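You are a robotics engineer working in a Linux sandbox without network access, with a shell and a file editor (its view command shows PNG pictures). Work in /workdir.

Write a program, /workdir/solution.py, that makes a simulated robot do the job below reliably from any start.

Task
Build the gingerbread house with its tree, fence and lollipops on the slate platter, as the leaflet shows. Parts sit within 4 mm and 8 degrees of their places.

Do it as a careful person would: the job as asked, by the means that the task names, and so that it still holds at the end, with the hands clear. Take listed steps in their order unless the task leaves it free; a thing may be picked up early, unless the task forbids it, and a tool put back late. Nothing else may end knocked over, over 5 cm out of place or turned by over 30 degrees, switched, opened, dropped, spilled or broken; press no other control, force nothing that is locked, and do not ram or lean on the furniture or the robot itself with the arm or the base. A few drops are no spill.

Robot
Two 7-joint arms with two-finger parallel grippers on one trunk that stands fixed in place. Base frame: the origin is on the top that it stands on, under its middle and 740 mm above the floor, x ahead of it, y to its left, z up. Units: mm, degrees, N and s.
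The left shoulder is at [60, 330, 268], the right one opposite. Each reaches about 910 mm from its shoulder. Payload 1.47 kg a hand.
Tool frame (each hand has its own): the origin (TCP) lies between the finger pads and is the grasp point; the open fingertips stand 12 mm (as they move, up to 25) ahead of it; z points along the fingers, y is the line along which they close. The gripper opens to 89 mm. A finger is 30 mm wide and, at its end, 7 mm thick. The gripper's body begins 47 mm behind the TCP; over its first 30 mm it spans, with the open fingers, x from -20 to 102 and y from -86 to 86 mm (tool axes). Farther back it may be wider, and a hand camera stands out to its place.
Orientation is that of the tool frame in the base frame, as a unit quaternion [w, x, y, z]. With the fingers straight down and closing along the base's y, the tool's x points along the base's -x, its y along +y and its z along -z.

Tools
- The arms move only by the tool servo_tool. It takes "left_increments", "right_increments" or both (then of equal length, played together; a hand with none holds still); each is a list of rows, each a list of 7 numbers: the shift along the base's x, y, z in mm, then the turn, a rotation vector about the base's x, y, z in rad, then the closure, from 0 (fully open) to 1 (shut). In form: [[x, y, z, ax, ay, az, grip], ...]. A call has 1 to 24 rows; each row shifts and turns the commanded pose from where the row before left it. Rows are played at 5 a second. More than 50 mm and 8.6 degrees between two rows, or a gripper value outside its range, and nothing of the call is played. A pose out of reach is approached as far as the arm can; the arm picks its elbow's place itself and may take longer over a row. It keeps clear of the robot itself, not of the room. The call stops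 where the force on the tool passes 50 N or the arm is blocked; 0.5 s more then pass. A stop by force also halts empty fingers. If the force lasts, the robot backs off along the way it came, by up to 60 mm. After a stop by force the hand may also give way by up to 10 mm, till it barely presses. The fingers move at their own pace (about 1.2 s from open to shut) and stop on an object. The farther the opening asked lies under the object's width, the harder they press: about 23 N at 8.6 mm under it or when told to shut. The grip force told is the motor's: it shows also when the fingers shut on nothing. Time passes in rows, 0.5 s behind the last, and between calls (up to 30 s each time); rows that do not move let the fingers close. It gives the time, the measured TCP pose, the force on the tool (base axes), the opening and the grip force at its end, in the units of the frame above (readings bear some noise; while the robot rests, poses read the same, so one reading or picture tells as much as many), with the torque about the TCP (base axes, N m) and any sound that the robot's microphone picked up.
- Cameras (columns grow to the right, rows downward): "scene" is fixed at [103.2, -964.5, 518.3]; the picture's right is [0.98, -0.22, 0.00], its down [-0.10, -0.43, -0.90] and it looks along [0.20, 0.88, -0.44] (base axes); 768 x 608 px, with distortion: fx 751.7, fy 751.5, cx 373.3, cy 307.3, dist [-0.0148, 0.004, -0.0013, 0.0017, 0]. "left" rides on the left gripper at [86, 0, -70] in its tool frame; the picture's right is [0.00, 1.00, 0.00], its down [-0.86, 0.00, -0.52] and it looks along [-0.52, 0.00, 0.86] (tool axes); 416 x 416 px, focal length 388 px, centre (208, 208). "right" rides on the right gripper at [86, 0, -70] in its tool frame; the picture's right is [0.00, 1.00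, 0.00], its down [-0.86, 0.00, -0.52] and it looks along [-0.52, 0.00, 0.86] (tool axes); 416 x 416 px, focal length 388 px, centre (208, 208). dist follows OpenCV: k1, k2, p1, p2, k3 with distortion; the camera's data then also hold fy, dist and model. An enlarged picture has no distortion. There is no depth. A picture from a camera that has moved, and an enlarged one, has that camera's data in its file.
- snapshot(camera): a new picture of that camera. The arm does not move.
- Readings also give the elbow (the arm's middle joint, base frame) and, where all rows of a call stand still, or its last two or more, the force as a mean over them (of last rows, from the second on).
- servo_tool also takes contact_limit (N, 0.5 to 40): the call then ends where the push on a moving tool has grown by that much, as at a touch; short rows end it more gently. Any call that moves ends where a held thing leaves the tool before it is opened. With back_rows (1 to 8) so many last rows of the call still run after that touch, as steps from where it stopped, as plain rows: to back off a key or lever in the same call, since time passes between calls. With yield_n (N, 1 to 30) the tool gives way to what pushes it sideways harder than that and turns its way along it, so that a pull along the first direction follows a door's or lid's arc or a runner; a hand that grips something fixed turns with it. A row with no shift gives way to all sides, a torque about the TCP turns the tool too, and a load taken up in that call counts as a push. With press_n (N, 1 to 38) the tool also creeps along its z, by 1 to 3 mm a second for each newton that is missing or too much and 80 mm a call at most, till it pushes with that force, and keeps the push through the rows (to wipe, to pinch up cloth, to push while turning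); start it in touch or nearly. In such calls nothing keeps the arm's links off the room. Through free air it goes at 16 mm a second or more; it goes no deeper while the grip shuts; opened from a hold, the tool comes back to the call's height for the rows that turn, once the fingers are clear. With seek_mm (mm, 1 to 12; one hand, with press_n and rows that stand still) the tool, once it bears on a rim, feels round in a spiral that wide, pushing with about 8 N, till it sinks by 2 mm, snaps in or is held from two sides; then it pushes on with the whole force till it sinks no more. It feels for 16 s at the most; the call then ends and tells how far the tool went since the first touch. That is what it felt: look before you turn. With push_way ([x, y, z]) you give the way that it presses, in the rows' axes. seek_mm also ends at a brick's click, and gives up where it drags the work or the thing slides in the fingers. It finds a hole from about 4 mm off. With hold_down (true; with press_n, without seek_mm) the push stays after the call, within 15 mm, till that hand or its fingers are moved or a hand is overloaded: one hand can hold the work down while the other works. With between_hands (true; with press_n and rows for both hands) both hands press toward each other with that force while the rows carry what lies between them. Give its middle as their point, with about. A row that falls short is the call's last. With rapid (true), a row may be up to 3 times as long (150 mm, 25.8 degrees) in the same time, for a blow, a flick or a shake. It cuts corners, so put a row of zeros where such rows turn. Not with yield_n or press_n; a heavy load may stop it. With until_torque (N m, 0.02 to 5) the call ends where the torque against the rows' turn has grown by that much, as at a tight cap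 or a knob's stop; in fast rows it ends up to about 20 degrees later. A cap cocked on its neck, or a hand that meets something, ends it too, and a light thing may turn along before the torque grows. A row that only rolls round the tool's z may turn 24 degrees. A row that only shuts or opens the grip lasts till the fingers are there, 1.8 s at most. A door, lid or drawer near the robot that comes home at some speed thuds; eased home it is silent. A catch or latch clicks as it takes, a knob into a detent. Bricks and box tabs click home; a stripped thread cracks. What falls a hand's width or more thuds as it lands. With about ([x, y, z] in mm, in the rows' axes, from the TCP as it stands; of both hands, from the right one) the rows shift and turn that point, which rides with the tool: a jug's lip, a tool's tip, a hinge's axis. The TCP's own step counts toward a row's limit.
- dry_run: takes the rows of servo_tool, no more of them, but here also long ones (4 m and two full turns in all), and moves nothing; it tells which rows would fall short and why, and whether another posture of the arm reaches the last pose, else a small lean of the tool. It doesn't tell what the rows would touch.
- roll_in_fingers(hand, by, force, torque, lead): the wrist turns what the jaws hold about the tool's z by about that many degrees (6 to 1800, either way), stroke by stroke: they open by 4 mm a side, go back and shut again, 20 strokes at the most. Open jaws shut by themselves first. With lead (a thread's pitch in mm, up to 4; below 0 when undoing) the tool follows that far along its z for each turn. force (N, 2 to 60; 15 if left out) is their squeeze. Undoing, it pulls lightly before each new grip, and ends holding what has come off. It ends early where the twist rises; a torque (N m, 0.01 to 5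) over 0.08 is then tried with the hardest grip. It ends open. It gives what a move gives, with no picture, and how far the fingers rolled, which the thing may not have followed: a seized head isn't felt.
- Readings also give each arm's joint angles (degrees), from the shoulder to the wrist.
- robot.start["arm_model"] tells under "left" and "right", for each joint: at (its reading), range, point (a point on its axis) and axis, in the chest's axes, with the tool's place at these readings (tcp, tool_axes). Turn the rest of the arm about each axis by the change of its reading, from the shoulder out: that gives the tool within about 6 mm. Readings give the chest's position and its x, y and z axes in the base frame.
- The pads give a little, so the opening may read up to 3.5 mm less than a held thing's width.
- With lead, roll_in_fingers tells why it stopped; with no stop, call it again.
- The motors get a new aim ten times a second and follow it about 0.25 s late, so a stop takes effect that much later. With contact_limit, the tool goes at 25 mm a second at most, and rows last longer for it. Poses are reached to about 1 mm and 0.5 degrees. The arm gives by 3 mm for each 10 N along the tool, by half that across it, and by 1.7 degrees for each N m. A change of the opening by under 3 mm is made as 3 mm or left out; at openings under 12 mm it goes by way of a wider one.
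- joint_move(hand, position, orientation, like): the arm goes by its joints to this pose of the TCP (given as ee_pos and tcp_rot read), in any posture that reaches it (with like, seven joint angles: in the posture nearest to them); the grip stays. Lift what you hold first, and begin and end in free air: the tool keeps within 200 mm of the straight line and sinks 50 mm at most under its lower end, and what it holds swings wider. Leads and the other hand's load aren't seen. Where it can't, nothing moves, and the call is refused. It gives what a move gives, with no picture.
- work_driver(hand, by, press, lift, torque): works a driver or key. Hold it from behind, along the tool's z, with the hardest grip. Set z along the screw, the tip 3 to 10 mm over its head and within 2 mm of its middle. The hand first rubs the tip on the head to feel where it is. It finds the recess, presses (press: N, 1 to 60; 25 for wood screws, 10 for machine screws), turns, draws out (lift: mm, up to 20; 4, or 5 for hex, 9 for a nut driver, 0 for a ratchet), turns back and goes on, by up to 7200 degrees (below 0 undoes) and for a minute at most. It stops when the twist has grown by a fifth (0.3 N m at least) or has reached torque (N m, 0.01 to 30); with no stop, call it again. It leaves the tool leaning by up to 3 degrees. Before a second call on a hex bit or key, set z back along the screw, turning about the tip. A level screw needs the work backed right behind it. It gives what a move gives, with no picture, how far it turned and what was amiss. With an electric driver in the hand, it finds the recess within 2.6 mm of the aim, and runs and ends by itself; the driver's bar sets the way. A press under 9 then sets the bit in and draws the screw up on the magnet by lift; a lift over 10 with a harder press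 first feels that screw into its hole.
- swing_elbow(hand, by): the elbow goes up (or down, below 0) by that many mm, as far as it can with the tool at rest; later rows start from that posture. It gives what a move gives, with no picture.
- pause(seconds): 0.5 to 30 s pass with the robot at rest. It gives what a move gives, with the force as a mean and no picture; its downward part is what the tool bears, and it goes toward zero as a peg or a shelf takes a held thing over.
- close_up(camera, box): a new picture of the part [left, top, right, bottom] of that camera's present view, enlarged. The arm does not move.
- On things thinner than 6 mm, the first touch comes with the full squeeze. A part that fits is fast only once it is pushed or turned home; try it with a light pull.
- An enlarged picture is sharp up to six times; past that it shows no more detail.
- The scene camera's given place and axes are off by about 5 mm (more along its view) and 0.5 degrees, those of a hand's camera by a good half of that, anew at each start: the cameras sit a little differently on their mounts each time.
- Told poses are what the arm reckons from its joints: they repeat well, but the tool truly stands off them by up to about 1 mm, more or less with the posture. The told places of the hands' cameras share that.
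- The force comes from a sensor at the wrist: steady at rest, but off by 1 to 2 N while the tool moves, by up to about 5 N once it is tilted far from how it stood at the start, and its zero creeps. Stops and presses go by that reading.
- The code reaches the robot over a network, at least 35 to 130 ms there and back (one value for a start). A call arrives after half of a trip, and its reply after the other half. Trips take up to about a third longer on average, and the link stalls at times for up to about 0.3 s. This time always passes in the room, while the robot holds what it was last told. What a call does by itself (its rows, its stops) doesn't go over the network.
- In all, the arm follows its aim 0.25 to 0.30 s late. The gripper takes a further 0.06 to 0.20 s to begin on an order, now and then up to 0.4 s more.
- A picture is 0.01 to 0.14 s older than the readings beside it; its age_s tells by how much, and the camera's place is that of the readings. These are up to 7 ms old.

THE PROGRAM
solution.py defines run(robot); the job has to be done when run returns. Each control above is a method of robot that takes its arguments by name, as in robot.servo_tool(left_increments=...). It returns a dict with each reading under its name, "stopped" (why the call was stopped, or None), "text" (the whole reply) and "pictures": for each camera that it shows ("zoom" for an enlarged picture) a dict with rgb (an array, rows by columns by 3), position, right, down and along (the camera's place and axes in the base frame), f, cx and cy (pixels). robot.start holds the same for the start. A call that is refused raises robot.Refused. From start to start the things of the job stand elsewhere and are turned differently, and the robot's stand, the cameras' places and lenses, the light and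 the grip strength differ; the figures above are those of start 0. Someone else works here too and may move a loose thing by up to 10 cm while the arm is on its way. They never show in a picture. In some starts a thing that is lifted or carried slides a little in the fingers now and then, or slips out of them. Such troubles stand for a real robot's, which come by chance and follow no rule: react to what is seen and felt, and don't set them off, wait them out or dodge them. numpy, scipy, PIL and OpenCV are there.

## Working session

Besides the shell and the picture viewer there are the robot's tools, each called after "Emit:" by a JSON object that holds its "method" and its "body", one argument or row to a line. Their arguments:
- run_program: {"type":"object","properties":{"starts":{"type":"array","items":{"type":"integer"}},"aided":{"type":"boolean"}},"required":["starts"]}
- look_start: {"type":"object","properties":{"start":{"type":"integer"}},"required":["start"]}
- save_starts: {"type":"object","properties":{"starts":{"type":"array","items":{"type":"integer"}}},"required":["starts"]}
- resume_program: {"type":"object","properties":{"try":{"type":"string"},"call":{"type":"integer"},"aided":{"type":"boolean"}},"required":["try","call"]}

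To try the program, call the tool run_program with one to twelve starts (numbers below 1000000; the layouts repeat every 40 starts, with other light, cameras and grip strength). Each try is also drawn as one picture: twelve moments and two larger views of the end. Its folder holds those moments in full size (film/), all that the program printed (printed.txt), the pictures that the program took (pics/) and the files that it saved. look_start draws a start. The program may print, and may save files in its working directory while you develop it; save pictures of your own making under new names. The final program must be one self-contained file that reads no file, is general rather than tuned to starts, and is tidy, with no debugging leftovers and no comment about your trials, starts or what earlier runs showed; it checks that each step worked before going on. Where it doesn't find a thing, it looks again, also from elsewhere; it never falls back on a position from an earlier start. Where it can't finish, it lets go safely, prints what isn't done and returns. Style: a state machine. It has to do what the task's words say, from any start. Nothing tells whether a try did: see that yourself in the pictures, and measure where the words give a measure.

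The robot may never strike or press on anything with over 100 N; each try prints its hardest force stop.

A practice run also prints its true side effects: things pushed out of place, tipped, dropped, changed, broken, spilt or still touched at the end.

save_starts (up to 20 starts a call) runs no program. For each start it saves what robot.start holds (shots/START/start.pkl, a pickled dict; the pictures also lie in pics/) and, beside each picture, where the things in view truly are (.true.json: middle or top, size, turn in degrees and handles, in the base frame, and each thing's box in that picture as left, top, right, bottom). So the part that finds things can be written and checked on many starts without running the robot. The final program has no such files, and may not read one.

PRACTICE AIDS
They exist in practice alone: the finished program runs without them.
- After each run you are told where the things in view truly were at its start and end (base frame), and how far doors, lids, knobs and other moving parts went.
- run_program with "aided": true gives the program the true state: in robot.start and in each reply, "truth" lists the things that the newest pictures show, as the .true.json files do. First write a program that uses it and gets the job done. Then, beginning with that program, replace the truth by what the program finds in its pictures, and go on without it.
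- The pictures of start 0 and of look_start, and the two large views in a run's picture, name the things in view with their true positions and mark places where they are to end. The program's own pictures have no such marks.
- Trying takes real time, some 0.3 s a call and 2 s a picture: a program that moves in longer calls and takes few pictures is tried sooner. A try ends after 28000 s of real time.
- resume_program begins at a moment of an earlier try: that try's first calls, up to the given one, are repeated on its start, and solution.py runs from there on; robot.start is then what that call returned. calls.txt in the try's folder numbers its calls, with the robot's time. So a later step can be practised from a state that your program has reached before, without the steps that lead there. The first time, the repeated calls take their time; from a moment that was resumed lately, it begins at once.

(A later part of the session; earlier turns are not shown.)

```bash
cd /workdir/dev; cat src/11_machine.py
```

```text
# ----------------------------------------------------------------------------- the state machine

BITE = 1.9          # the fingers are asked for this much less than a part's width: a gentle grip
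RIM_OFFSET = 2.2    # how far off its hole's axis a lollipop's ball is when the stem just leans on the rim
MAX_SETBACKS = 10   # in one step


class Builder:
    """Each state is a method that returns the next state, or None at the end. A Trouble leads to recover."""

    def __init__(self, robot):
        self.rig = Rig(robot)
        self.table = Table(self.rig)
        self.step = self.plan = self.suspect = None
        self.watching, self.regrips, self.fumbles = False, 0, 0
        self.setbacks = collections.Counter()

    def run(self):
        state = self.survey
        while state is not None:
            try:
                state = state()
            except Trouble as trouble:
                print(f"{self.step.name if self.step else 'looking'}: {trouble}")
                self.setbacks[self.step] += 1
                state = self.recover if self.setbacks[self.step] < MAX_SETBACKS + 4 else self.finish

    # ------------------------------------------------------------------------- states

    def survey(self):
        """Finds the platter, the racks and the loose parts."""
        table = self.table
        views = table.overview(self.setbacks[None])
        if not table.of("platter") and not table.seek(views, [platter_pattern()]):
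            raise Trouble("the platter is not in sight")
        behind = table.platter.middle[:2] + [(80, -230), (280, 230)]
        if table.unseen and table.seek(views, [leaflet_pattern()], behind):
            table.unseen = []
        if not all(arm.calibrated for arm in self.rig.arms.values()):
            table.calibrate(views)
        for kind in PACKING:
            if not table.of(kind) and not table.seek_rack(views, kind):
                raise Trouble(f"the {kind} is not in sight")
        table.seek_lying(views)
        table.clutter = clutter(views, table.things)
        if table.missing():
            table.hunt(1)
        for arm in self.rig.arms.values():
            arm.floor = TALLEST_CLUTTER + 20
        return self.choose

    def choose(self):
        """Plans the first step that isn't done."""
        holder = self.rig.holder
        if not self.undone():
            return self.inspect
        self.step, self.plan = self.step if holder else self.undone()[0], None
        if self.setbacks[self.step] < MAX_SETBACKS:
            self.plan = self.plan_step() if holder or self.fumbles < 2 else None
        elif not holder:
            return self.finish
        if self.plan is None and holder:
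            self.plan = plan_rest(self.rig, holder, self.table.free_spots(), self.table.obstacles())
            if self.plan is None:
                raise Trouble("there is no way to put the part down")
        if self.plan is None:
            return self.nudge
        return self.carry if holder else self.approach

    def nudge(self):
        """Pushes a part that the fingers can't take to where they have more room."""
        rig, table, things = self.rig, self.table, self.table.obstacles()
        self.fumbles = 0
        for part in self.candidates():
            self.suspect, plan = part.middle, plan_nudge(rig, part, things, table.inland)
            if plan:
                arm, posture, start, end = plan
                rig.park(rig.other(arm), things)
                rig.jaws(arm, 0)
                rig.travel(arm, posture, things)
                if not rig.glide(arm, [start], 4, contact_limit=4):
                    rig.glide(arm, [end], 4, contact_limit=5)
                rig.glide(arm, [moved(arm.tool, 4 * unit((start - end)[:3, 3])), moved(arm.tool, 2 * APPROACH * Z)], 12)
                table.things.remove(part)
                raise Trouble("the part had to be nudged")
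        raise Trouble("no part is in sight and in reach")

    def approach(self):
        """Brings the hand over the part and makes sure of where that is."""
        rig, table, arm, part = self.rig, self.table, self.plan.arm, self.plan.part
        rig.park(rig.other(arm), table.obstacles())
        rig.jaws(arm, self.plan.grasp.opening)
        rig.travel(arm, self.plan.pick_posture, table.obstacles())
        seen = Thing(part.kind, part.pose)
        doubt = Doubt((3, 3, 0.4), (1, 1, 3))
        fit = Fit([table.picture(arm)], {seen: doubt}, [t for t in table.things if t is not part])
        if fit.match[seen] > 0.4:
            part.pose = seen.pose
        elif fit.seen[seen] > 30:
            raise Trouble("the part is not where it was")
        return self.pick

    def pick(self):
        self.fumbles += 1
        self.close_on(self.plan)
        self.plan.arm.hold(self.plan.part)
        return self.carry

    def carry(self):
        rig, arm, things = self.rig, self.plan.arm, self.table.obstacles()
        self.lift(arm)
        rig.park(rig.other(arm), things)
        rig.carry(arm, self.plan.place_posture, things)
        self.watching, self.regrips, self.fumbles = False, 0, 0
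        if self.plan.then:
            return self.hand_over
        return self.align if self.plan.landing.ghost.base else self.set_down

    def hand_over(self):
        """The other hand takes the part, by a grasp with which it can be placed."""
        rig, table, part, giver, then = self.rig, self.table, self.plan.part, self.plan.arm, self.plan.then
        rig.jaws(then.arm, then.grasp.opening)
        rig.travel(then.arm, then.pick_posture, table.obstacles())
        if not fit_held([table.picture(giver), table.picture(then.arm)], giver, {}, table.things):
            raise Trouble("the part is not seen as expected")
        giver.hold(part)
        if hands_gap(present_grasp(giver), then.grasp)[0] < 4:
            raise Trouble("the part has turned, so that the hands would meet")
        self.close_on(then)
        giver.held = None
        then.arm.hold(part)
        self.plan = then
        self.let_go(giver)
        return self.carry

    def set_down(self):
        """Lays the part on the table, to take it anew."""
        arm, landing = self.plan.arm, self.plan.landing
        self.rig.move(arm, [landing.above(landing.height + 8) @ inverse(arm.grip)], 8)
        self.rig.glide(arm, [landing.above(-1) @ inverse(arm.grip)], 1.5, contact_limit=4)
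        self.let_go(arm)
        self.setbacks[self.step] += 1
        return self.choose

    def align(self):
        """Brings the part right over its place."""
        arm, part, landing = self.plan.arm, self.plan.part, self.plan.landing
        for attempt in range(5):
            self.measure(trust=3 * min(attempt, 1))
            distance, angle = gap(part.pose, landing.above(landing.height))
            if distance < 1.5 and angle < 1.5:
                return self.insert
            self.rig.move(arm, [landing.above(landing.height) @ inverse(arm.grip)], 6)
        raise Trouble("the part does not line up with its place")

    def insert(self):
        """Lets the part down till it touches; a lollipop only till its stem is well in the hole."""
        arm, part, landing = self.plan.arm, self.plan.part, self.plan.landing
        lollipop = part.kind == "lollipop"
        tools = [landing.above(height) @ inverse(arm.grip) for height in (landing.height - 3, 1.5 if lollipop else -3)]
        self.rig.glide(arm, tools, 1.3, contact_limit=4)
        self.measure(trust=10)
        part.pose = moved(part.pose, -max(dot(part.middle - landing.ghost.middle, landing.way), 0) * landing.way)
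        distance, angle = misfit(part, landing.ghost.pose)
        if distance > (5 if lollipop else 3) or angle > (11 if lollipop else 6):
            raise Trouble("the part did not go home")
        return self.prop if lollipop else self.release

    def prop(self):
        """Rests a lollipop's stem against the rim of its hole: let go upright, it would topple and skid askew."""
        arm, part, goal = self.plan.arm, self.plan.part, self.plan.landing.ghost.pose
        side = unit(arm.tool[:3, 1] * (X + Y))
        side *= -1 if dot(side, (part.pose - goal)[:3, 3]) > 0 else 1
        for offset in (0.7 * side + 0.3 * Z, RIM_OFFSET * side - 0.2 * Z):
            for _ in range(4):
                way = (moved(goal, offset) - part.pose)[:3, 3]
                if dot(way, side) < 0.4 and np.linalg.norm(np.cross(way, side)) < 0.9:
                    break
                self.rig.glide(arm, [moved(arm.tool, way)], 0.7)
        self.plan.grasp = Grasp(inverse(frame(arm.tool[:3, :3].T @ goal[:3, :3], arm.grip[:3, 3])), 2 * BALL_RADIUS, 0, 10)
        part.pose = goal
        return self.release

    def regrip(self):
        """Takes a lollipop that has skidded askew by its ball again, where it stands."""
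        arm, part = self.plan.arm, self.plan.part
        part.pose = frame(self.plan.landing.ghost.pose[:3, :3], part.pose[:3, 3])
        self.rig.jaws(arm, self.plan.grasp.opening)
        self.close_on(self.plan)
        centred = dot(inverse(self.plan.grasp.tool)[:3, 3] - apply(inverse(arm.tool), part.pose[:3, 3]), Y)
        part.pose = moved(part.pose, centred * arm.tool[:3, 1])
        arm.hold(part)
        self.regrips += 1
        return self.prop

    def release(self):
        self.plan.part.ride(self.table.platter)
        self.let_go(self.plan.arm)
        return self.check

    def check(self):
        """Makes sure that the part sits in its place; from more sides, where it seems not to."""
        table, arm, part = self.table, self.plan.arm, self.plan.part
        views = [table.picture(arm), table.picture(self.rig.other(arm), part.middle, 95)]
        for azimuth in (-60, 60, None):
            fit = table.refit(views, part, {table.platter: NUDGED})
            if fit.match[part] > GOOD_MATCH and in_place(part, self.goal(self.step), 3.3):
                part.step, self.plan = self.step, None
                for each in self.rig.arms.values():
                    each.shunned = []
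                return self.choose
            askew = part.kind == "lollipop" and fit.match[part] > GOOD_MATCH and misfit(part, self.goal(self.step))[0] < 8
            if askew and len(views) == 2 and self.regrips < 5:
                return self.regrip
            if azimuth is not None:
                views += table.look(part.middle, 260, azimuth, 45)
        raise Trouble("the part does not sit right")

    def recover(self):
        """Gets the hands clear after a trouble."""
        rig, table, holder = self.rig, self.table, self.rig.holder
        if self.plan:
            self.suspect = self.plan.part.middle
            self.plan.arm.shunned.append(self.plan.arm.joints)
        self.plan = None
        lost = holder.held if holder and holder.squeeze < SLACK_GRIP else None
        if lost:
            holder.held = None
        for arm in rig.arms.values():
            if arm.held is None and self.room(arm) < TRAVEL_MARGIN - 5:
                self.let_go(arm)
        if lost:
            table.things.remove(lost)
            rig.glide(holder, [moved(holder.tool, max(170 - holder.tool[2, 3], 0) * Z)], 12)
        elif holder:
            self.lift(holder)
        if self.step is None:
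            return self.survey if self.setbacks[None] < MAX_SETBACKS else self.finish
        return self.search

    def search(self):
        """Looks again round the spot of the trouble, then all over the table for what is missing."""
        table = self.table
        for arm in self.rig.arms.values():
            if arm.held is None:
                self.rig.park(arm, table.obstacles())
        if self.suspect is not None:
            table.take_stock(self.suspect)
        if table.missing() and not self.rig.holder:
            table.hunt(self.setbacks[self.step] - 1)
        self.review()
        return self.choose

    def inspect(self):
        """Looks over the finished work."""
        self.suspect = self.table.platter.middle
        self.table.take_stock(self.suspect, 300)
        self.review()
        if self.undone():
            self.step = self.undone()[0]
            raise Trouble("the part is no longer in its place")
        return self.finish

    def finish(self):
        """Puts down what is still held, takes the hands away and reports."""
        for arm in self.rig.arms.values():
            try:
                if arm.held is not None:
                    self.rig.glide(arm, [moved(arm.tool, -arm.tool[2, 3] * Z)], 4, contact_limit=3)
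                    self.let_go(arm)
                self.rig.park(arm, self.table.obstacles())
            except Trouble as trouble:
                print(f"leaving: {trouble}")
        print(f"Not done: {', '.join(step.name for step in self.undone())}." if self.undone() else "The house is built.")
        return None

    # ------------------------------------------------------------------------- what the states share

    def goal(self, step):
        return self.table.platter.pose @ step.pose

    def undone(self):
        return [step for step in STEPS if all(thing.step is not step for thing in self.table.things)]

    def review(self):
        """Notes which parts are in their places, by where they were last seen."""
        for part in self.table.parts():
            part.step = next((s for s in STEPS if s.kind == part.kind and in_place(part, self.goal(s))), None)
            if part.step:
                part.ride(self.table.platter)

    def candidates(self):
        """The loose parts that would do for the step; only those at its place, if there are any."""
        parts = [part for part in self.table.of(self.step.kind) if part.step is None and not covered(part, self.table.things)]
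        return [part for part in parts if misfit(part, self.goal(self.step))[0] < 25] or parts

    def plan_step(self):
        """A Transfer for the step: straight to the place, else by the other hand or by a spot on the table."""
        rig, table, step, things = self.rig, self.table, self.step, self.table.obstacles()
        landings = [Landing(step.kind, self.goal(step) @ likeness, step.height, table.platter)
                    for likeness in likenesses(step.kind)]
        if rig.holder:
            parts, usual, loose = [rig.holder.held], *[lambda _: [present_grasp(rig.holder)]] * 2
        else:
            parts, usual, loose = self.candidates(), grasps, loose_grasps
        planners = [lambda part: plan_transfer(rig, part, usual(part), landings, things)]
        if "biscuit" in MODELS[step.kind].edges:
            if step.kind != "roof" and not rig.holder:
                planners.append(lambda part: plan_transfer(rig, part, face_grasps(part), landings, things))
            planners.append(lambda part: plan_handover(rig, part, loose(part), landings, things))
        if step.kind == "candy stick":
            planners.append(lambda part: plan_transfer(rig, part, loose(part), landings, things))
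        if step.kind in ("roof", "candy stick", "lollipop"):
            planners.append(lambda part: plan_relay(rig, part, usual(part) + loose(part), table.free_spots(), landings, things))
        for planner in planners:
            plans = list(filter(None, map(planner, parts)))
            if plans:
                return min(plans, key=lambda plan: plan.cost)
        return None

    def room(self, arm, offset=(0, 0, 0)):
        """The gap between the things and a hand with its load, were it shifted."""
        things = [thing for thing in self.table.things if thing is not arm.held]
        return room_gap(place_spheres(moved(arm.tool, offset), arm.load()), things).min()

    def lift(self, arm):
        """Raises a held part till it is clear of everything; aslant where something is in the way."""
        options = []
        for slant in (0, 1, 10):
            path = np.arange(0, 130, 10)[:, None] * unit(Z - slant * arm.tool[:3, 2])
            rooms = np.array([self.room(arm, offset) for offset in path])
            end = np.argmax(np.minimum(rooms, TRAVEL_MARGIN))
            options.append((rooms[:end + 1].min() + 0.1 * min(rooms[end], TRAVEL_MARGIN) - min(slant, 1.5) * 2, path[end]))
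        offset = max(options, key=lambda option: option[0])[1]
        if offset.any() and self.rig.glide(arm, [moved(arm.tool, offset)], 12):
            raise Trouble("the part is caught")

    def close_on(self, plan):
        """Moves the open fingers round the part and shuts them gently."""
        rig, arm, tool = self.rig, plan.arm, plan.part.pose @ plan.grasp.tool
        rig.move(arm, [tool @ shift(z=15 - APPROACH)])
        rig.glide(arm, [tool], 4, contact_limit=5)
        if gap(arm.tool, tool)[0] > 3:
            raise Trouble("the fingers did not get to the part")
        for bite in (BITE, BITE + 3):
            rig.jaws(arm, plan.grasp.width - bite)
            if arm.squeeze > 1.5 * SLACK_GRIP:
                return
        raise Trouble("the fingers closed on nothing")

    def let_go(self, arm):
        """Opens the fingers a little and draws them straight back."""
        arm.held = None
        self.rig.jaws(arm, max(arm.opening + 8, 14))
        if self.rig.glide(arm, [arm.tool @ shift(z=-APPROACH)], 12):
            raise Trouble("the hand is caught")

    def watch(self, avoid):
        """Takes the free hand's camera to where it sees the part and its place, not from the avoided eyes' side."""
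        table, arm, part, landing = self.table, self.plan.arm, self.plan.part, self.plan.landing
        target = (part.middle + landing.ghost.middle) / 2
        traced = part.model.spheres()[:, :3]
        beads = apply(table.platter.pose, table.platter.model.spheres()[::2, :3]) + 4 * Z
        rim = apply(landing.above(landing.height), traced)
        points = np.vstack([rim, apply(landing.above(4), traced[::2]), beads[np.linalg.norm(beads - target, axis=1) < 100]])
        alike = [thing for thing in table.parts() if all("biscuit" in t.model.edges for t in (thing, part))]
        options = []
        for azimuth, elevation, distance in itertools.product(range(-180, 180, 20), (20, 30, 45, 60), (240, 320)):
            tool = aiming(target, distance, azimuth, elevation)
            blending = strikes(rim, unit(rim - (tool @ CAMERA_MOUNT)[:3, 3]), 300, alike).mean()
            cost = 5 * (1 - abs(dot(heading(azimuth), arm.tool[:3, 1]))) + 6 * blending + abs(elevation - 30) / 40 + distance / 400
            cost += sum(5 * ramp(angle_between(heading(azimuth), (target - eye) * (X + Y)), 60, 20) for eye in avoid)
            options.append((cost, tool))
        sweep = landing.ghost.middle - part.middle
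        self.watching = table.visit([self.rig.other(arm)], points, options, sweep) is not None

    def measure(self, trust=0.0):
        """Learns from both hands' cameras how the part sits in the fingers and where its place is."""
        table, arm, part = self.table, self.plan.arm, self.plan.part
        target = (part.middle + self.plan.landing.ghost.middle) / 2
        views, believed, platter = [table.picture(arm)], part.pose, table.platter.pose
        for _ in range(3):
            if not self.watching or len(views) > 1:
                self.watch([view.pose[:3, 3] for view in views[1:]])
            if self.watching:
                views.append(table.picture(self.rig.other(arm), target, 70 if part.kind == "lollipop" else 95))
            if fit_held(views, arm, {table.platter: NUDGED}, table.things, trust):
                return arm.hold(part)
            part.pose, table.platter.pose = believed, platter
        raise Trouble("the part or the platter is not seen as expected")


def run(robot):
    Builder(robot).run()
```

```bash
cd /workdir/dev; cat src/01_geom.py src/02_parts.py
```

```text
"""Builds the gingerbread house, tree, fence and lollipops on the slate platter.

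Every thing has a solid model. The models are fitted to the hand cameras' pictures to learn
where things are, and they keep the arms clear of those things. A state machine takes the
parts in the leaflet's order: find, pick, carry, line up, insert, check.
Lengths are in mm, angles in degrees, poses are 4 x 4 matrices in the base frame.
"""
import collections
import functools
import itertools

import cv2
import numpy as np
from scipy.spatial.transform import Rotation

# ----------------------------------------------------------------------------- geometry

X, Y, Z = np.eye(3)


def unit(v):
    v = np.asarray(v, float)
    return v / np.maximum(np.linalg.norm(v, axis=-1, keepdims=True), 1e-9)


def dot(a, b):
    return (a * b).sum(-1)


def frame(rotation=np.eye(3), origin=(0, 0, 0)):
    pose = np.eye(4)
    pose[:3, :3] = rotation
    pose[:3, 3] = origin
    return pose


def shift(x=0.0, y=0.0, z=0.0):
    return frame(origin=(x, y, z))


def turn(axis, degrees):
    return frame(Rotation.from_rotvec(np.radians(degrees) * unit(axis)).as_matrix())


def inverse(pose):
    return frame(pose[:3, :3].T, -pose[:3, :3].T @ pose[:3, 3])


def apply(pose, points):
    return np.asarray(points, float) @ pose[:3, :3].T + pose[:3, 3]


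def moved(pose, by):
    return frame(pose[:3, :3], pose[:3, 3] + by)


def rotation_vector(start, end):
    return Rotation.from_matrix(end[:3, :3] @ start[:3, :3].T).as_rotvec()


def gap(a, b):
    """Distance and angle between two poses."""
    return np.linalg.norm(a[:3, 3] - b[:3, 3]), np.degrees(np.linalg.norm(rotation_vector(a, b)))


def blend(start, end, share):
    rotation = Rotation.from_rotvec(share * rotation_vector(start, end)).as_matrix()
    return frame(rotation @ start[:3, :3], (1 - share) * start[:3, 3] + share * end[:3, 3])


def angle_between(a, b):
    return np.degrees(np.arccos(np.clip(dot(unit(a), unit(b)), -1, 1)))


def angle_about(axis, a, b):
    """The turn about an axis, in radians, that brings direction a nearest to b."""
    return np.arctan2(dot(axis, np.cross(a, b)), dot(a, b) - dot(axis, a) * dot(axis, b))


def spin(axis, radians):
    """Rotation matrices about one axis, one for each angle."""
    k = np.cross(np.eye(3), axis)
    a = np.asarray(radians)[..., None, None]
    return np.eye(3) + np.sin(a) * k + (1 - np.cos(a)) * (k @ k)


def heading(degrees):
    return np.array([np.cos(np.radians(degrees)), np.sin(np.radians(degrees)), 0.0])


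def bearing(v):
    return np.degrees(np.arctan2(v[1], v[0]))


def z_along(direction, origin):
    """A pose whose z is the direction and whose y is level."""
    z = unit(direction)
    y = unit(np.cross(Z, z)) if abs(z[2]) < 0.99999 else Y
    return frame(np.column_stack([np.cross(y, z), y, z]), origin)


# ----------------------------------------------------------------------------- solids
# A solid gives distance(points), negative inside, and its edges. An edge sample is a row of
# centre, tangent, mean normal, cosine of the normals' spread and the radius it is rounded by.


def edge(centre, tangent, normal, spread, radius):
    return [*centre, *unit(tangent), *unit(normal), np.cos(np.radians(spread)), radius]


def along_line(a, b, step):
    count = max(1, int(round(np.linalg.norm(b - a) / step)))
    return [a + (b - a) * (i + 0.5) / count for i in range(count)]


class Block:
    """A box with rounded edges; a ball or a rod where the rounding takes up its size."""

    def __init__(self, centre, size, radius=0.0, colour=None):
        self.centre, self.radius, self.colour = np.array(centre, float), radius, colour
        self.core = np.maximum(np.array(size) / 2 - radius, 0)
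        self.bounds = [self.centre - self.core - radius, self.centre + self.core + radius]

    def distance(self, points):
        d = np.abs(points - self.centre) - self.core
        return np.linalg.norm(np.maximum(d, 0), axis=-1) + np.minimum(d.max(-1), 0) - self.radius

    def edges(self):
        rows = []
        for i in np.flatnonzero(self.core > 0.5):
            t, u, v = np.roll(np.eye(3), -i, axis=0)
            for su, sv in itertools.product((-1, 1), repeat=2):
                middle = self.centre + self.core * (su * u + sv * v)
                for c in along_line(middle - self.core * t, middle + self.core * t, 2.5):
                    rows.append(edge(c, t, su * u + sv * v, 45, self.radius))
        if not self.core.any():
            for t in np.random.default_rng(0).normal(size=(30, 3)):
                rows.append(edge(self.centre, t, Z, 180, self.radius))
        return rows


class Turned:
    """A solid of revolution about z, given by (height, radius) pairs from below."""

    def __init__(self, profile, colour=None, place=np.eye(4)):
        self.heights, self.radii = np.array(profile, float).T
        self.colour, self.place = colour, place
        sides = (-self.radii.max(), self.radii.max())
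        self.bounds = apply(place, list(itertools.product(sides, sides, self.heights)))

    def distance(self, points):
        p = apply(inverse(self.place), points)
        across = np.hypot(p[..., 0], p[..., 1]) - np.interp(p[..., 2], self.heights, self.radii)
        up = np.maximum(self.heights[0] - p[..., 2], p[..., 2] - self.heights[-1])
        inside = np.minimum(np.maximum(across, up), 0)
        return np.hypot(np.maximum(across, 0), np.maximum(up, 0)) + inside

    def edges(self):
        rows = []
        turning = self.place[:3, :3]
        for c in along_line(self.heights[0] * Z, self.heights[-1] * Z, 2.0):
            radius = np.interp(c[2], self.heights, self.radii)
            rows.append(edge(apply(self.place, c), turning @ Z, Z, 180, radius))
        slopes = [-90, *np.degrees(np.arctan2(-np.diff(self.radii), np.diff(self.heights))), 90]
        for height, radius, below, above in zip(self.heights, self.radii, slopes, slopes[1:]):
            slope = np.radians(below + above) / 2
            for out in map(heading, range(0, 360, 40 if radius < 4 else 20)):
                rows.append(edge(apply(self.place, radius * out + height * Z), turning @ np.cross(Z, out),
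                                 turning @ (out * np.cos(slope) + Z * np.sin(slope)), (above - below) / 2, 0))
        return rows


class Biscuit:
    """A flat shape in the x-z plane, given by the half of its outline on the +x side."""

    HALF_THICKNESS, BEVEL, CELL, BORDER = 3.0, 0.7, 0.25, 12.0
    colour = "biscuit"

    def __init__(self, half):
        self.outline = np.array(half + [(-x, z) for x, z in half[::-1] if x > 0], float)
        self.bounds = [(x, y, z) for x, z in self.outline for y in (-self.HALF_THICKNESS, self.HALF_THICKNESS)]
        self.low = self.outline.min(0) - self.BORDER
        self.high = self.outline.max(0) + self.BORDER
        columns, rows = np.round((self.high - self.low) / self.CELL).astype(int) + 1
        inside = np.zeros((rows, columns), np.uint8)
        cv2.fillPoly(inside, [np.round((self.outline - self.low) / self.CELL).astype(np.int32)], 1)
        self.field = self.CELL * (cv2.distanceTransform(1 - inside, cv2.DIST_L2, 5)
                                  - cv2.distanceTransform(inside, cv2.DIST_L2, 5))

    def flat_distance(self, xz):
        near = np.clip(xz, self.low, self.high)
        cell = ((near - self.low) / self.CELL + 0.5).astype(int)
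        beyond = xz - near
        return self.field[cell[..., 1], cell[..., 0]] + np.hypot(beyond[..., 0], beyond[..., 1])

    def distance(self, points):
        flat = self.flat_distance(points[..., ::2])
        off = np.abs(points[..., 1]) - self.HALF_THICKNESS
        inside = np.minimum(np.maximum(flat, off), 0)
        return np.hypot(np.maximum(flat, 0), np.maximum(off, 0)) + inside

    def edges(self):
        corners = np.insert(self.outline, 1, 0, axis=1)
        ways = unit(np.roll(corners, -1, axis=0) - corners)
        outs = np.cross(Y, ways)
        depth = self.HALF_THICKNESS - self.BEVEL
        rows = []
        for i, (a, t, out) in enumerate(zip(corners, ways, outs)):
            for c in along_line(a, corners[(i + 1) % len(corners)], 2.5):
                for side in (-Y, Y):
                    rows.append(edge(c - self.BEVEL * out + depth * side, t, out + side, 45, self.BEVEL))
            if dot(ways[i - 1], out) > 0.1:
                middle, spread = unit(out + outs[i - 1]), angle_between(out, outs[i - 1]) / 2
                c = a - middle * self.BEVEL / np.cos(np.radians(min(spread, 60)))
                rows += [edge(c + y * Y, Y, middle, spread, self.BEVEL) for y in (-1.5, 0, 1.5)]
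        return rows


class Model:
    """The solids of one thing in its own frame."""

    def __init__(self, *solids):
        self.solids = solids
        bounds = np.vstack([solid.bounds for solid in solids])
        self.low, self.high = bounds.min(0), bounds.max(0)
        self.edges = {}
        for solid in solids:
            if solid.colour:
                self.edges[solid.colour] = np.array([*self.edges.get(solid.colour, []), *solid.edges()])

    def distance(self, points):
        return np.min([solid.distance(points) for solid in self.solids], axis=0)

    def filling(self, colour, count):
        """Points spread through the solids of one colour."""
        points = np.random.default_rng(0).uniform(self.low, self.high, (12 * count, 3))
        inside = np.min([solid.distance(points) for solid in self.solids if solid.colour == colour], axis=0) < 0
        return points[inside][:count]

    def spheres(self):
        """Spheres (x, y, z, radius) that trace the thing while it is carried."""
        rows = np.vstack(list(self.edges.values()))
        rows = rows[::max(1, len(rows) // 60)]
        return np.column_stack([rows[:, :3], rows[:, 10]])


# ----------------------------------------------------------------------------- the things

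SLATE_TOP = 12.0
RACK_FLOOR = 8.0
RACK_PITCH = 38.0
ROOF_PITCH = 35.0
BALL_RADIUS = 9.5
STEM_LENGTH = 42.5
HOUSE = np.array([18.0, 45.0, SLATE_TOP])
TREE = np.array([35.0, -78.4, SLATE_TOP])
FENCE = np.array([-52.1, -75.2, SLATE_TOP])
MOUNDS = [np.array([-64.0, y, SLATE_TOP]) for y in (85.0, 5.0)]
MOUND_HEIGHT = 12.0


def icing():
    """The piped beads: a channel and two end stops for each biscuit that stands on the slate."""
    def bead(at, dx, dy, size_x, size_y):
        return Block(at + (dx, dy, 3.2), (size_x, size_y, 6.9), 3.0, "icing")

    beads = []
    for s in (-1, 1):
        for wall in (HOUSE + 36 * Y, HOUSE - 36 * Y):
            beads += [bead(wall, 0, 6.7 * s, 54.5, 6.9), bead(wall, 54.0 * s, 0, 6.9, 14.3)]
        beads += [bead(FENCE, 6.7 * s, 0, 6.9, 60.4), bead(FENCE, 0, 39.0 * s, 14.3, 6.9)]
        beads += [bead(TREE, 6.7 * s, y, 6.9, 16.1) for y in (-16, 16)]
        beads.append(bead(TREE, 0, 32.0 * s, 14.3, 6.9))
    return beads


def rack(channels, *others):
    rails = [Block((RACK_PITCH * (1.5 - i) + 7 * s, 0, 12.5), (6, 114, 9)) for i in range(channels) for s in (-1, 1)]
    return Model(Block((0, 0, RACK_FLOOR / 2), (145, 124, RACK_FLOOR), 0.5, "wood"), *rails, *others)


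GABLE = [(30.6, 0), (32.4, 4), (32.4, 29), (39.6, 29), (39.6, 4), (41.4, 0), (50, 0), (50, 37),
         (51.3, 42), (59.2, 53.3), (54.2, 56.9), (49.9, 52.3), (0, 87)]
BRANCHES = [(28, 0), (28, 8), (18, 24), (22.5, 24), (13, 43), (16.7, 43)]
STRIPES = [-50, *np.linspace(-44.55, 44.55, 12), 50]
GUMDROP = Turned([(3, 8), (13, 7.8), (18, 4.5)], "gumdrop", turn(X, -90))

MODELS = {
    "platter": Model(Block((0, 0, SLATE_TOP / 2), (170.6, 250.6, SLATE_TOP), 1.5, "slate"), *icing(),
                     *[Turned([(0, 11.2), (7, 10.5), (MOUND_HEIGHT, 7.5)], "icing", shift(*m)) for m in MOUNDS]),
    "wall rack": rack(4),
    "garden rack": rack(3, Block((-57, 0, 15.5), (20, 72, 15))),
    "stick rest": Model(Block((0, 0, 3), (80, 26, 6)), *[Block((x, 0, 6), (10, 26, 12)) for x in (-30, 30)]),
    "wall": Model(Biscuit([(50, 0), (50, 56), (41.4, 56), (39.6, 52), (39.6, 27), (32.4, 27), (32.4, 52),
                           (30.6, 56)])),
    "door gable": Model(Biscuit([(6, 36.5), (11, 28.4), (11, 0)] + GABLE)),
    "back gable": Model(Biscuit(GABLE)),
    "forked tree": Model(Biscuit(BRANCHES + [(9.4, 58), (5.5, 58), (3.7, 54), (3.7, 29)])),
    "pointed tree": Model(Biscuit([(3.7, 31), (3.7, 4), (5.5, 0)] + BRANCHES + [(1.6, 74)])),
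    "fence": Model(Biscuit([(35, 0), (35, 28), (28, 35), (21, 28), (14, 35), (7, 28), (0, 35)])),
    "roof": Model(Biscuit([(54, -29.5), (54, 29.5)]), GUMDROP),
    "candy stick": Model(*[Turned([(a, 6), (b, 6)], colour)
                           for a, b, colour in zip(STRIPES, STRIPES[1:], itertools.cycle(("white", "candy")))]),
    "lollipop": Model(Block((0, 0, 0), [2 * BALL_RADIUS] * 3, BALL_RADIUS, "candy"),
                      Turned([(-STEM_LENGTH, 1.0), (2 - STEM_LENGTH, 2.25), (-BALL_RADIUS, 2.25)], "white")),
    "leaflet": Model(Block((0, 0, 163), (2, 420, 326), 0.0, "paper")),
    "trunk": Model(Turned([(0, 57), (85, 57)]), Block((-28, 0, 97), (196, 52, 28)),
                   Turned([(0, 20), (900, 20)], None, shift(-10, 0, 105) @ turn(Y, -17))),
    "arm foot": Model(Turned([(0, 64), (12, 64)])),
    "finger": Model(Block((0, 3.6, -23), (31, 8, 47)), Block((0, 9, -36), (20, 10, 48))),
}


def roof_place(side):
    """The roof panel on the left (1) or right (-1) slope, its eave near the gables' hooks."""
    return shift(*(HOUSE + 87 * Z)) @ turn(X, -side * ROOF_PITCH) @ shift(0, side * 31.0, 3) @ turn(X, 90)


ACROSS = turn(Z, 90)
FLIPS = [np.eye(4), turn(Z, 180)]

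# How the kit is packed: the biscuits of each rack, channel by channel.
PACKING = {"wall rack": ["back gable", "door gable", "wall", "wall"],
           "garden rack": ["pointed tree", "forked tree", "fence"]}
CHANNELS = [shift(RACK_PITCH * (1.5 - i), 0, RACK_FLOOR) @ ACROSS for i in range(4)]


class Step:
    """A step of the leaflet: a kind of part, its pose on the platter and the height it is let down from."""

    def __init__(self, name, kind, pose, height):
        self.name, self.kind, self.pose, self.height = name, kind, pose, height


STEPS = [
    Step("right wall", "wall", shift(*(HOUSE - 36 * Y)), 13),
    Step("left wall", "wall", shift(*(HOUSE + 36 * Y)), 13),
    Step("back gable", "back gable", shift(*(HOUSE + 36 * X)) @ ACROSS, 63),
    Step("door gable", "door gable", shift(*(HOUSE - 36 * X)) @ ACROSS, 63),
    Step("left roof", "roof", roof_place(1), 14),
    Step("right roof", "roof", roof_place(-1), 14),
    Step("candy stick", "candy stick", shift(*(HOUSE + 94.5 * Z)) @ turn(Y, 90), 14),
    Step("forked tree", "forked tree", shift(*TREE) @ ACROSS, 13),
    Step("pointed tree", "pointed tree", shift(*TREE), 65),
    Step("fence", "fence", shift(*FENCE) @ ACROSS, 13),
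    Step("left lollipop", "lollipop", shift(*(MOUNDS[0] + STEM_LENGTH * Z)), 19),
    Step("right lollipop", "lollipop", shift(*(MOUNDS[1] + STEM_LENGTH * Z)), 19),
]
KIT = collections.Counter(step.kind for step in STEPS)
```

```bash
cd /workdir/dev; cat src/05_rig.py src/10_stock.py
```

```text
# ----------------------------------------------------------------------------- motion


class Trouble(Exception):
    """A step did not work."""


class NoWay(Trouble):
    """An arm can't get where it is to go."""


PARKED = {"left": shift(360, 380, 400) @ turn(Z, 170) @ POINTING_DOWN,
          "right": shift(300, -520, 400) @ turn(Z, 170) @ POINTING_DOWN}
SLACK_GRIP = 1.0    # a lesser squeeze means that the fingers are empty
MAX_ROWS = 24


def increment(start, end, count=1):
    """The shift and turn of each of so many rows that lead from one pose to another."""
    return (np.concatenate([(end - start)[:3, 3], rotation_vector(start, end)]) / count).tolist()


class Rig:
    """The robot's controls, with the state of both arms kept up to date."""

    def __init__(self, robot):
        self.robot = robot
        self.arms = {side: Arm(robot.start, side) for side in ("left", "right")}
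        self.parking, self.parked_volume = {}, {}
        for side, arm in self.arms.items():
            options = arm.postures(PARKED[side])
            self.parking[side] = options[np.argmin(arm.awkwardness(options))]
            self.parked_volume[side] = arm.volume(hand_spheres(FULL_OPENING), self.parking[side])

    @property
    def holder(self):
        """The arm that holds a part, or None."""
        return next((arm for arm in self.arms.values() if arm.held is not None), None)

    def other(self, arm):
        return self.arms["left" if arm.side == "right" else "right"]

    def other_volume(self, arm, parked=False):
        other = self.other(arm)
        return self.parked_volume[other.side] if parked else other.volume(other.load())

    def call(self, control, **arguments):
        try:
            reply = getattr(self.robot, control)(**arguments)
        except self.robot.Refused as refusal:
            raise NoWay(f"{control} was refused: {refusal}")
        for arm in self.arms.values():
            arm.read(reply)
        if self.holder and self.holder.squeeze < SLACK_GRIP:
            raise Trouble("the part has left the fingers")
        return reply["stopped"]

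    def rest(self, seconds=0.8):
        self.call("pause", seconds=seconds)

    def jaws(self, arm, opening):
        arm.closure = float(np.clip(1 - opening / FULL_OPENING, 0, 1))
        self.call("servo_tool", **{arm.side + "_increments": [[0, 0, 0, 0, 0, 0, arm.closure]]})

    def glide(self, arm, tools, pace=25.0, **options):
        """Straight moves through tool poses, at most pace mm a row. Tells why it stopped, or None."""
        rows = []
        for a, b in zip([arm.tool, *tools], tools):
            distance, angle = gap(a, b)
            count = int(np.ceil(max(distance / pace, angle / 7.5, 1)))
            rows += [increment(a, b, count) + [arm.closure]] * count
        for first in range(0, len(rows), MAX_ROWS):
            stopped = self.call("servo_tool", **{arm.side + "_increments": rows[first:first + MAX_ROWS]}, **options)
            if stopped:
                return stopped
        return None

    def move(self, arm, tools, pace=25.0):
        """Like glide, through free air."""
        stopped = self.glide(arm, tools, pace)
        if stopped or gap(arm.tool, tools[-1])[0] > 6:
            raise Trouble(f"the {arm.side} arm fell short: {stopped}")

    def swing(self, arm, posture):
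        """A move by the joints, in halves where the tool would stray far from a straight line."""
        tips = np.array([arm.tool_at(q)[:3, 3] for q in np.linspace(arm.joints, posture, 9)])
        astray = np.linalg.norm(tips - np.linspace(tips[0], tips[-1], 9), axis=1).max()
        if astray > 120 or tips[:, 2].min() < min(tips[0, 2], tips[-1, 2]) - 25:
            self.swing(arm, (arm.joints + posture) / 2)
        tool = arm.tool_at(posture)
        x, y, z, w = Rotation.from_matrix(tool[:3, :3]).as_quat().tolist()
        stopped = self.call("joint_move", hand=arm.side, position=tool[:3, 3].tolist(),
                            orientation=[w, x, y, z], like=posture.tolist())
        if stopped:
            raise Trouble(f"the {arm.side} arm was stopped: {stopped}")

    def travel(self, arm, posture, things):
        """Brings an arm to a posture, clear of everything."""
        for detour in range(4):
            route = plan_route(arm, posture, things, self.other_volume(arm), detour)
            if route is None:
                break
            try:
                for stop in route:
                    if arm.astray(stop) > 4:
                        self.swing(arm, stop)
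                    if arm.astray(stop) > 45:
                        raise NoWay("the arm chose another posture")
                return
            except NoWay:
                continue
        arm.shunned.append(posture)
        raise NoWay(f"no free way for the {arm.side} arm")

    def can_follow(self, arm, tools):
        """Whether the robot tells that the arm gets through the tool poses."""
        stops = [arm.tool, *tools[::-1][::len(tools) // MAX_ROWS + 1][::-1]]
        rows = [increment(a, b) + [arm.closure] for a, b in zip(stops, stops[1:])]
        try:
            return "fall short" not in self.robot.dry_run(**{arm.side + "_increments": rows})["text"]
        except self.robot.Refused:
            return False

    def carry(self, arm, posture, things):
        """Like travel, but where it can, slowly and low: the parts are brittle."""
        routes = itertools.islice(plan_low_routes(arm, posture, things, self.other_volume(arm)), 4)
        tools = next((tools for tools in routes if self.can_follow(arm, tools)), None)
        if tools:
            self.move(arm, tools, 20)
        if not tools or arm.astray(posture) > 70:
            self.travel(arm, posture, things)

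    def park(self, arm, things):
        """Takes an arm out of the way; the other one goes first where it bars the way."""
        other = self.other(arm)
        if arm.astray(self.parking[arm.side]) > 45:
            try:
                self.travel(arm, self.parking[arm.side], things)
            except NoWay:
                self.travel(other, self.parking[other.side], things)
                self.travel(arm, self.parking[arm.side], things)


# ----------------------------------------------------------------------------- keeping track

OVERVIEW = {"left": [(200, 110), (440, 90)], "right": [(200, -190), (440, -200), (440, -500), (210, -520)]}
NUDGED = Doubt((1.5, 1.5, 0.2), (0.1, 0.1, 0.5))


def spread_out(points, spacing):
    """The points, in their order, that lie no nearer than the spacing to an earlier kept one."""
    kept = []
    for point in points:
        if all(np.linalg.norm(point - other) > spacing for other in kept):
            kept.append(point)
    return kept


def colour_cast(views):
    """How much redder and yellower than it is a camera's views show the table between the arms."""
    points = np.insert(np.mgrid[100:300:10, -300:300:10].reshape(2, -1).T, 2, 0, axis=1)
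    seen = [shades(view.colours(points[None])[0, view.frames(view.project(points))]) for view in views]
    return np.array([0, *(np.median(np.hstack(seen)[1:], axis=1) - TABLE_TINT)])


def clutter(views, things):
    """The points of a grid on the table where most views show neither its bare top nor a known thing."""
    grid = np.mgrid[90:620:8, -640:260:8]
    points = np.insert(grid.reshape(2, -1).T, 2, 0, axis=1)
    votes = 100 * (np.min([thing.distance(points) for thing in things], axis=0) < 20)
    for view in views:
        (light, *tints), framed = shades_at(view, points)
        plain = (np.abs(np.transpose(tints) - TABLE_TINT).max(1) < 0.17) & (light > view.table[0] - 1.5)
        votes += framed * ~hidden(view.pose[:3, 3], points, things + view.fingers, view.robot) * (2 * plain - 1)
    return points[cv2.erode((votes <= 0).reshape(grid.shape[1:]).astype(np.uint8), np.ones((2, 2))).ravel() > 0]


class Table:
    """What is known to be on the table, and the looking that tells it."""

    def __init__(self, rig):
        self.rig = rig
        self.things = [Thing("trunk", np.eye(4))]
        self.things += [Thing("arm foot", shift(*arm.shoulder[:2])) for arm in rig.arms.values()]
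        # Till the leaflet has been seen, the arms keep out of the far side's lower part.
        self.unseen = [Thing("leaflet", shift(420, y) @ turn(Y, LEAFLET_LEAN)) for y in (-100, -400)]
        self.clutter = None
        self.sides = itertools.cycle([(-65, 65, 0), (-100, 35, -30), (100, -35, 30)])

    def of(self, kind):
        return [thing for thing in self.things if thing.kind == kind]

    @property
    def platter(self):
        return self.of("platter")[0]

    def parts(self):
        """The known parts of the kit that no hand holds."""
        return [thing for thing in self.obstacles() if thing.kind in KIT]

    def obstacles(self):
        held = [arm.held for arm in self.rig.arms.values()]
        return [thing for thing in self.things if thing not in held] + self.unseen

    def missing(self):
        return KIT - collections.Counter(thing.kind for thing in self.things)

    def picture(self, arm, target=None, radius=None):
        """A view from where the arm stands; with a target, enlarged to a radius round it."""
        self.rig.rest()
        if radius is None:
            reply = self.rig.robot.snapshot(camera=arm.side)
        else:
            p = apply(inverse(arm.tool @ CAMERA_MOUNT), target)
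            half = int(np.clip(FOCAL_LENGTH * radius / max(p[2], 1), 35, PICTURE_SIZE / 2))
            column, row = np.clip(PICTURE_SIZE / 2 + FOCAL_LENGTH * p[:2] / max(p[2], 1), half, PICTURE_SIZE - half)
            box = [int(column) - half, int(row) - half, int(column) + half, int(row) + half]
            reply = self.rig.robot.close_up(camera=arm.side, box=box)
        return View(next(iter(reply["pictures"].values())), arm, self.rig.arms.values())

    def visit(self, arms, points, options, sweep=(0, 0, 0)):
        """Takes one of the arms to the best viewpoint among (cost, tool pose) options. Tells which, or None.

        Room is left for the other arm to move by sweep.
        """
        things = self.obstacles()
        for _ in range(2):
            plans = {}
            for arm in arms:
                other, others = self.rig.other(arm), self.rig.other_volume(arm)
                others = np.vstack([others, others + (*sweep, 0)]) if any(sweep) else others
                plans[arm] = plan_view(arm, points, options, things, others, other.volume(hand_spheres(other.opening)))
            arm = min(arms, key=lambda a: plans[a][0])
            if plans[arm][1] is None:
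                break
            try:
                self.rig.travel(arm, plans[arm][1], things)
                return arm
            except NoWay:
                continue
        return None

    def look(self, target, distance, azimuth, elevation, arms=None):
        """A list of one view of a target, from about the given direction; empty where there is no way."""
        arms = arms or [arm for arm in self.rig.arms.values() if arm.held is None]
        options = [(abs(a) / 50 + abs(e) / 30, aiming(target, distance, azimuth + a, min(elevation + e, 90)))
                   for a in range(-80, 81, 20) for e in (-12, 0, 12, 24)]
        arm = self.visit(arms, target[None] + 30 * Z, options)
        return [self.picture(arm)] if arm else []

    def look_round(self, spot, distance):
        """Views of a spot from above and from three sides; other sides each time."""
        views, azimuths = self.look(spot, distance + 60, 0, 90), next(self.sides)
        for azimuth in azimuths:
            views += self.look(spot, distance, azimuth, 50)
        return views

    def overview(self, attempt):
        """Views of the whole table from above; each further attempt takes them from elsewhere."""
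        views, offset = [], 50 * min(attempt, 1) * heading(140 * attempt)[:2]
        for side, spots in OVERVIEW.items():
            arm = self.rig.arms[side]
            self.rig.park(self.rig.other(arm), self.obstacles())
            for x, y in np.add(spots, offset):
                options = [(abs(a) / 20 + lean / 10, aiming((x, y, 0), 490, a, 90 - lean))
                           for a in (0, -20, 20) for lean in ((0, 5) if x < 300 else (5, 10))]
                if self.visit([arm], np.array([[x, y, 200.0]]), options):
                    views.append(self.picture(arm))
            self.rig.park(arm, self.obstacles())
            own = [view for view in views if view.arm is arm]
            if own and not arm.calibrated:
                arm.cast = colour_cast(own)
        return views

    def seek(self, views, patterns, region=TABLE):
        """Adds the things of the best fitting pattern to the known ones, and tells them."""
        found = find(views, patterns, self.things, region) or []
        self.things += found
        return found

    def calibrate(self, views):
        """Learns how the cameras sit on their mounts, from views of the platter from both sides."""
        centre = self.platter.middle
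        for arm in self.rig.arms.values():
            views += self.look(centre, 290, -70, 65, [arm]) + self.look(centre, 290, 70, 65, [arm])
            self.rig.park(arm, self.obstacles())
        Fit(views, {self.platter: RESTING}, self.things, 8.0, calibrate=True)

    def seek_rack(self, views, kind):
        """Finds a rack with its biscuits, and makes sure of them from two more sides. Tells whether it did."""
        pattern = rack_pattern(kind, list(zip(PACKING[kind], CHANNELS)))
        found = self.seek(views, [pattern])
        if found:
            centre = found[0].pose[:3, 3] + 30 * Z
            views += self.look(centre, 330, -35, 55) + self.look(centre, 330, 35, 55)
            self.things = [thing for thing in self.things if thing not in found]
            if not self.seek(views, [pattern], (centre[:2] - 25, centre[:2] + 25)):
                self.things += found
        return bool(found)

    def seek_lying(self, views):
        """Seeks the missing parts where they may lie level: on the table, the candy stick also on its rest."""
        for kind in list(self.missing().elements()):
            supports = (6, 0) if kind == "candy stick" else (0,)
            found = self.seek(views, [lying_pattern(kind, support) for support in supports])
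            if found and kind == "candy stick" and found[0].pose[2, 3] > 9 and not self.of("stick rest"):
                pose = found[0].pose
                self.things.append(Thing("stick rest", shift(*pose[:2, 3]) @ turn(Z, bearing(pose[:3, 2]))))

    def inland(self, point):
        """How far a point lies within the ring of things that stand on the table: beyond it, the floor may begin."""
        corners = np.vstack([apply(thing.pose, list(itertools.product(*zip(thing.model.low, thing.model.high))))
                             for thing in self.things if thing.kind not in KIT])
        ring = cv2.convexHull(corners[corners[:, 2] < 5, :2].astype(np.float32))
        return cv2.pointPolygonTest(ring, (float(point[0]), float(point[1])), True)

    def free_spots(self):
        """A few bare spots near the platter with much room round them."""
        spots = np.array([(*spot, 15) for spot in itertools.product(range(150, 560, 15), range(-580, 200, 15))
                          if self.inland(spot) > 40])
        room = np.min([thing.distance(spots) for thing in self.obstacles()]
                      + [np.linalg.norm(spots - point, axis=1) - 15 for point in self.clutter], axis=0)
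        merit = np.minimum(room, 110) - 0.1 * np.linalg.norm(spots - self.platter.middle, axis=1)
        return spread_out([spots[i, :2] for i in np.argsort(-merit) if room[i] > 45], 70)[:5]

    def refit(self, views, part, others={}):
        """Fits a part that is thought to be at rest where it was. Tells the Fit; a poor one changes nothing."""
        before = {thing: thing.pose for thing in (*others, part)}
        doubt, guesses = Doubt(1.5, 3), [part.pose]
        if part.kind == "lollipop" and part.base is self.platter:
            hole = part.pose @ shift(z=MOUND_HEIGHT / 2 - STEM_LENGTH)
            doubt = Doubt(0.4, 8, centre=hole[:3, 3], colours=["candy"])
            guesses += [hole @ turn(heading(a), 9) @ inverse(hole) @ part.pose for a in (0, 120, 240)]
        fit = best_fit(views, {**others, part: doubt}, self.things, part, guesses)
        if fit.match[part] < GOOD_MATCH or fit.seen[part] < 40:
            for thing, pose in before.items():
                thing.pose = pose
        return fit

    def refit_base(self, views, base):
        """Checks the platter or a rack against the views, and finds it anew if it has been moved."""
        before = base.pose
        fit = Fit(views, {base: NUDGED}, self.things)
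        if fit.match[base] < GOOD_MATCH or base is not self.platter:
            base.pose = before
        if fit.seen[base] > 150 and fit.match[base] < 0.35:
            rest = [thing for thing in self.things if base not in (thing, thing.base)]
            riders = [(thing.kind, thing.offset) for thing in self.things if thing.base is base]
            found = find(views, [platter_pattern() if base is self.platter else rack_pattern(base.kind, riders)], rest)
            base.pose = found[0].pose if found else before

    def refit_part(self, views, part):
        """Checks a part against the views: it is forgotten if it is gone, and serves no step if it has shifted."""
        before = part.pose
        fit = self.refit(views, part)
        if fit.seen[part] > 60 and fit.match[part] < 0.35:
            self.things.remove(part)
        elif part.step and in_place(part, self.platter.pose @ part.step.pose):
            part.pose = before
        else:
            part.step = None

    def take_stock(self, spot, distance=350):
        """Looks round a spot, checks the known things there and seeks the missing parts there."""
        views = self.look_round(np.append(spot[:2], 30), distance)
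        for base in [self.platter, *(rack for kind in PACKING for rack in self.of(kind))]:
            self.refit_base(views, base)
        for part in sorted(self.parts(), key=lambda part: -part.middle[2]):
            if not (part.step and covered(part, self.things)):
                self.refit_part(views, part)
        for kind in list(self.missing().elements()):
            self.things += filter(None, [find_fallen(views, kind, self.things, (spot[:2] - 160, spot[:2] + 160))])

    def hunt(self, attempt):
        """Seeks the missing parts all over the table, with a closer look wherever their colour shows."""
        views = self.overview(attempt)
        self.seek_lying(views)
        for kind in self.missing():
            seeds = Stains(views, kind, self.things).seeds(TABLE, 20)
            nearest = np.argsort(np.linalg.norm(seeds - self.platter.middle, axis=1))
            for spot in spread_out(seeds[nearest], 120)[:5]:
                if kind in self.missing():
                    self.take_stock(spot)
```

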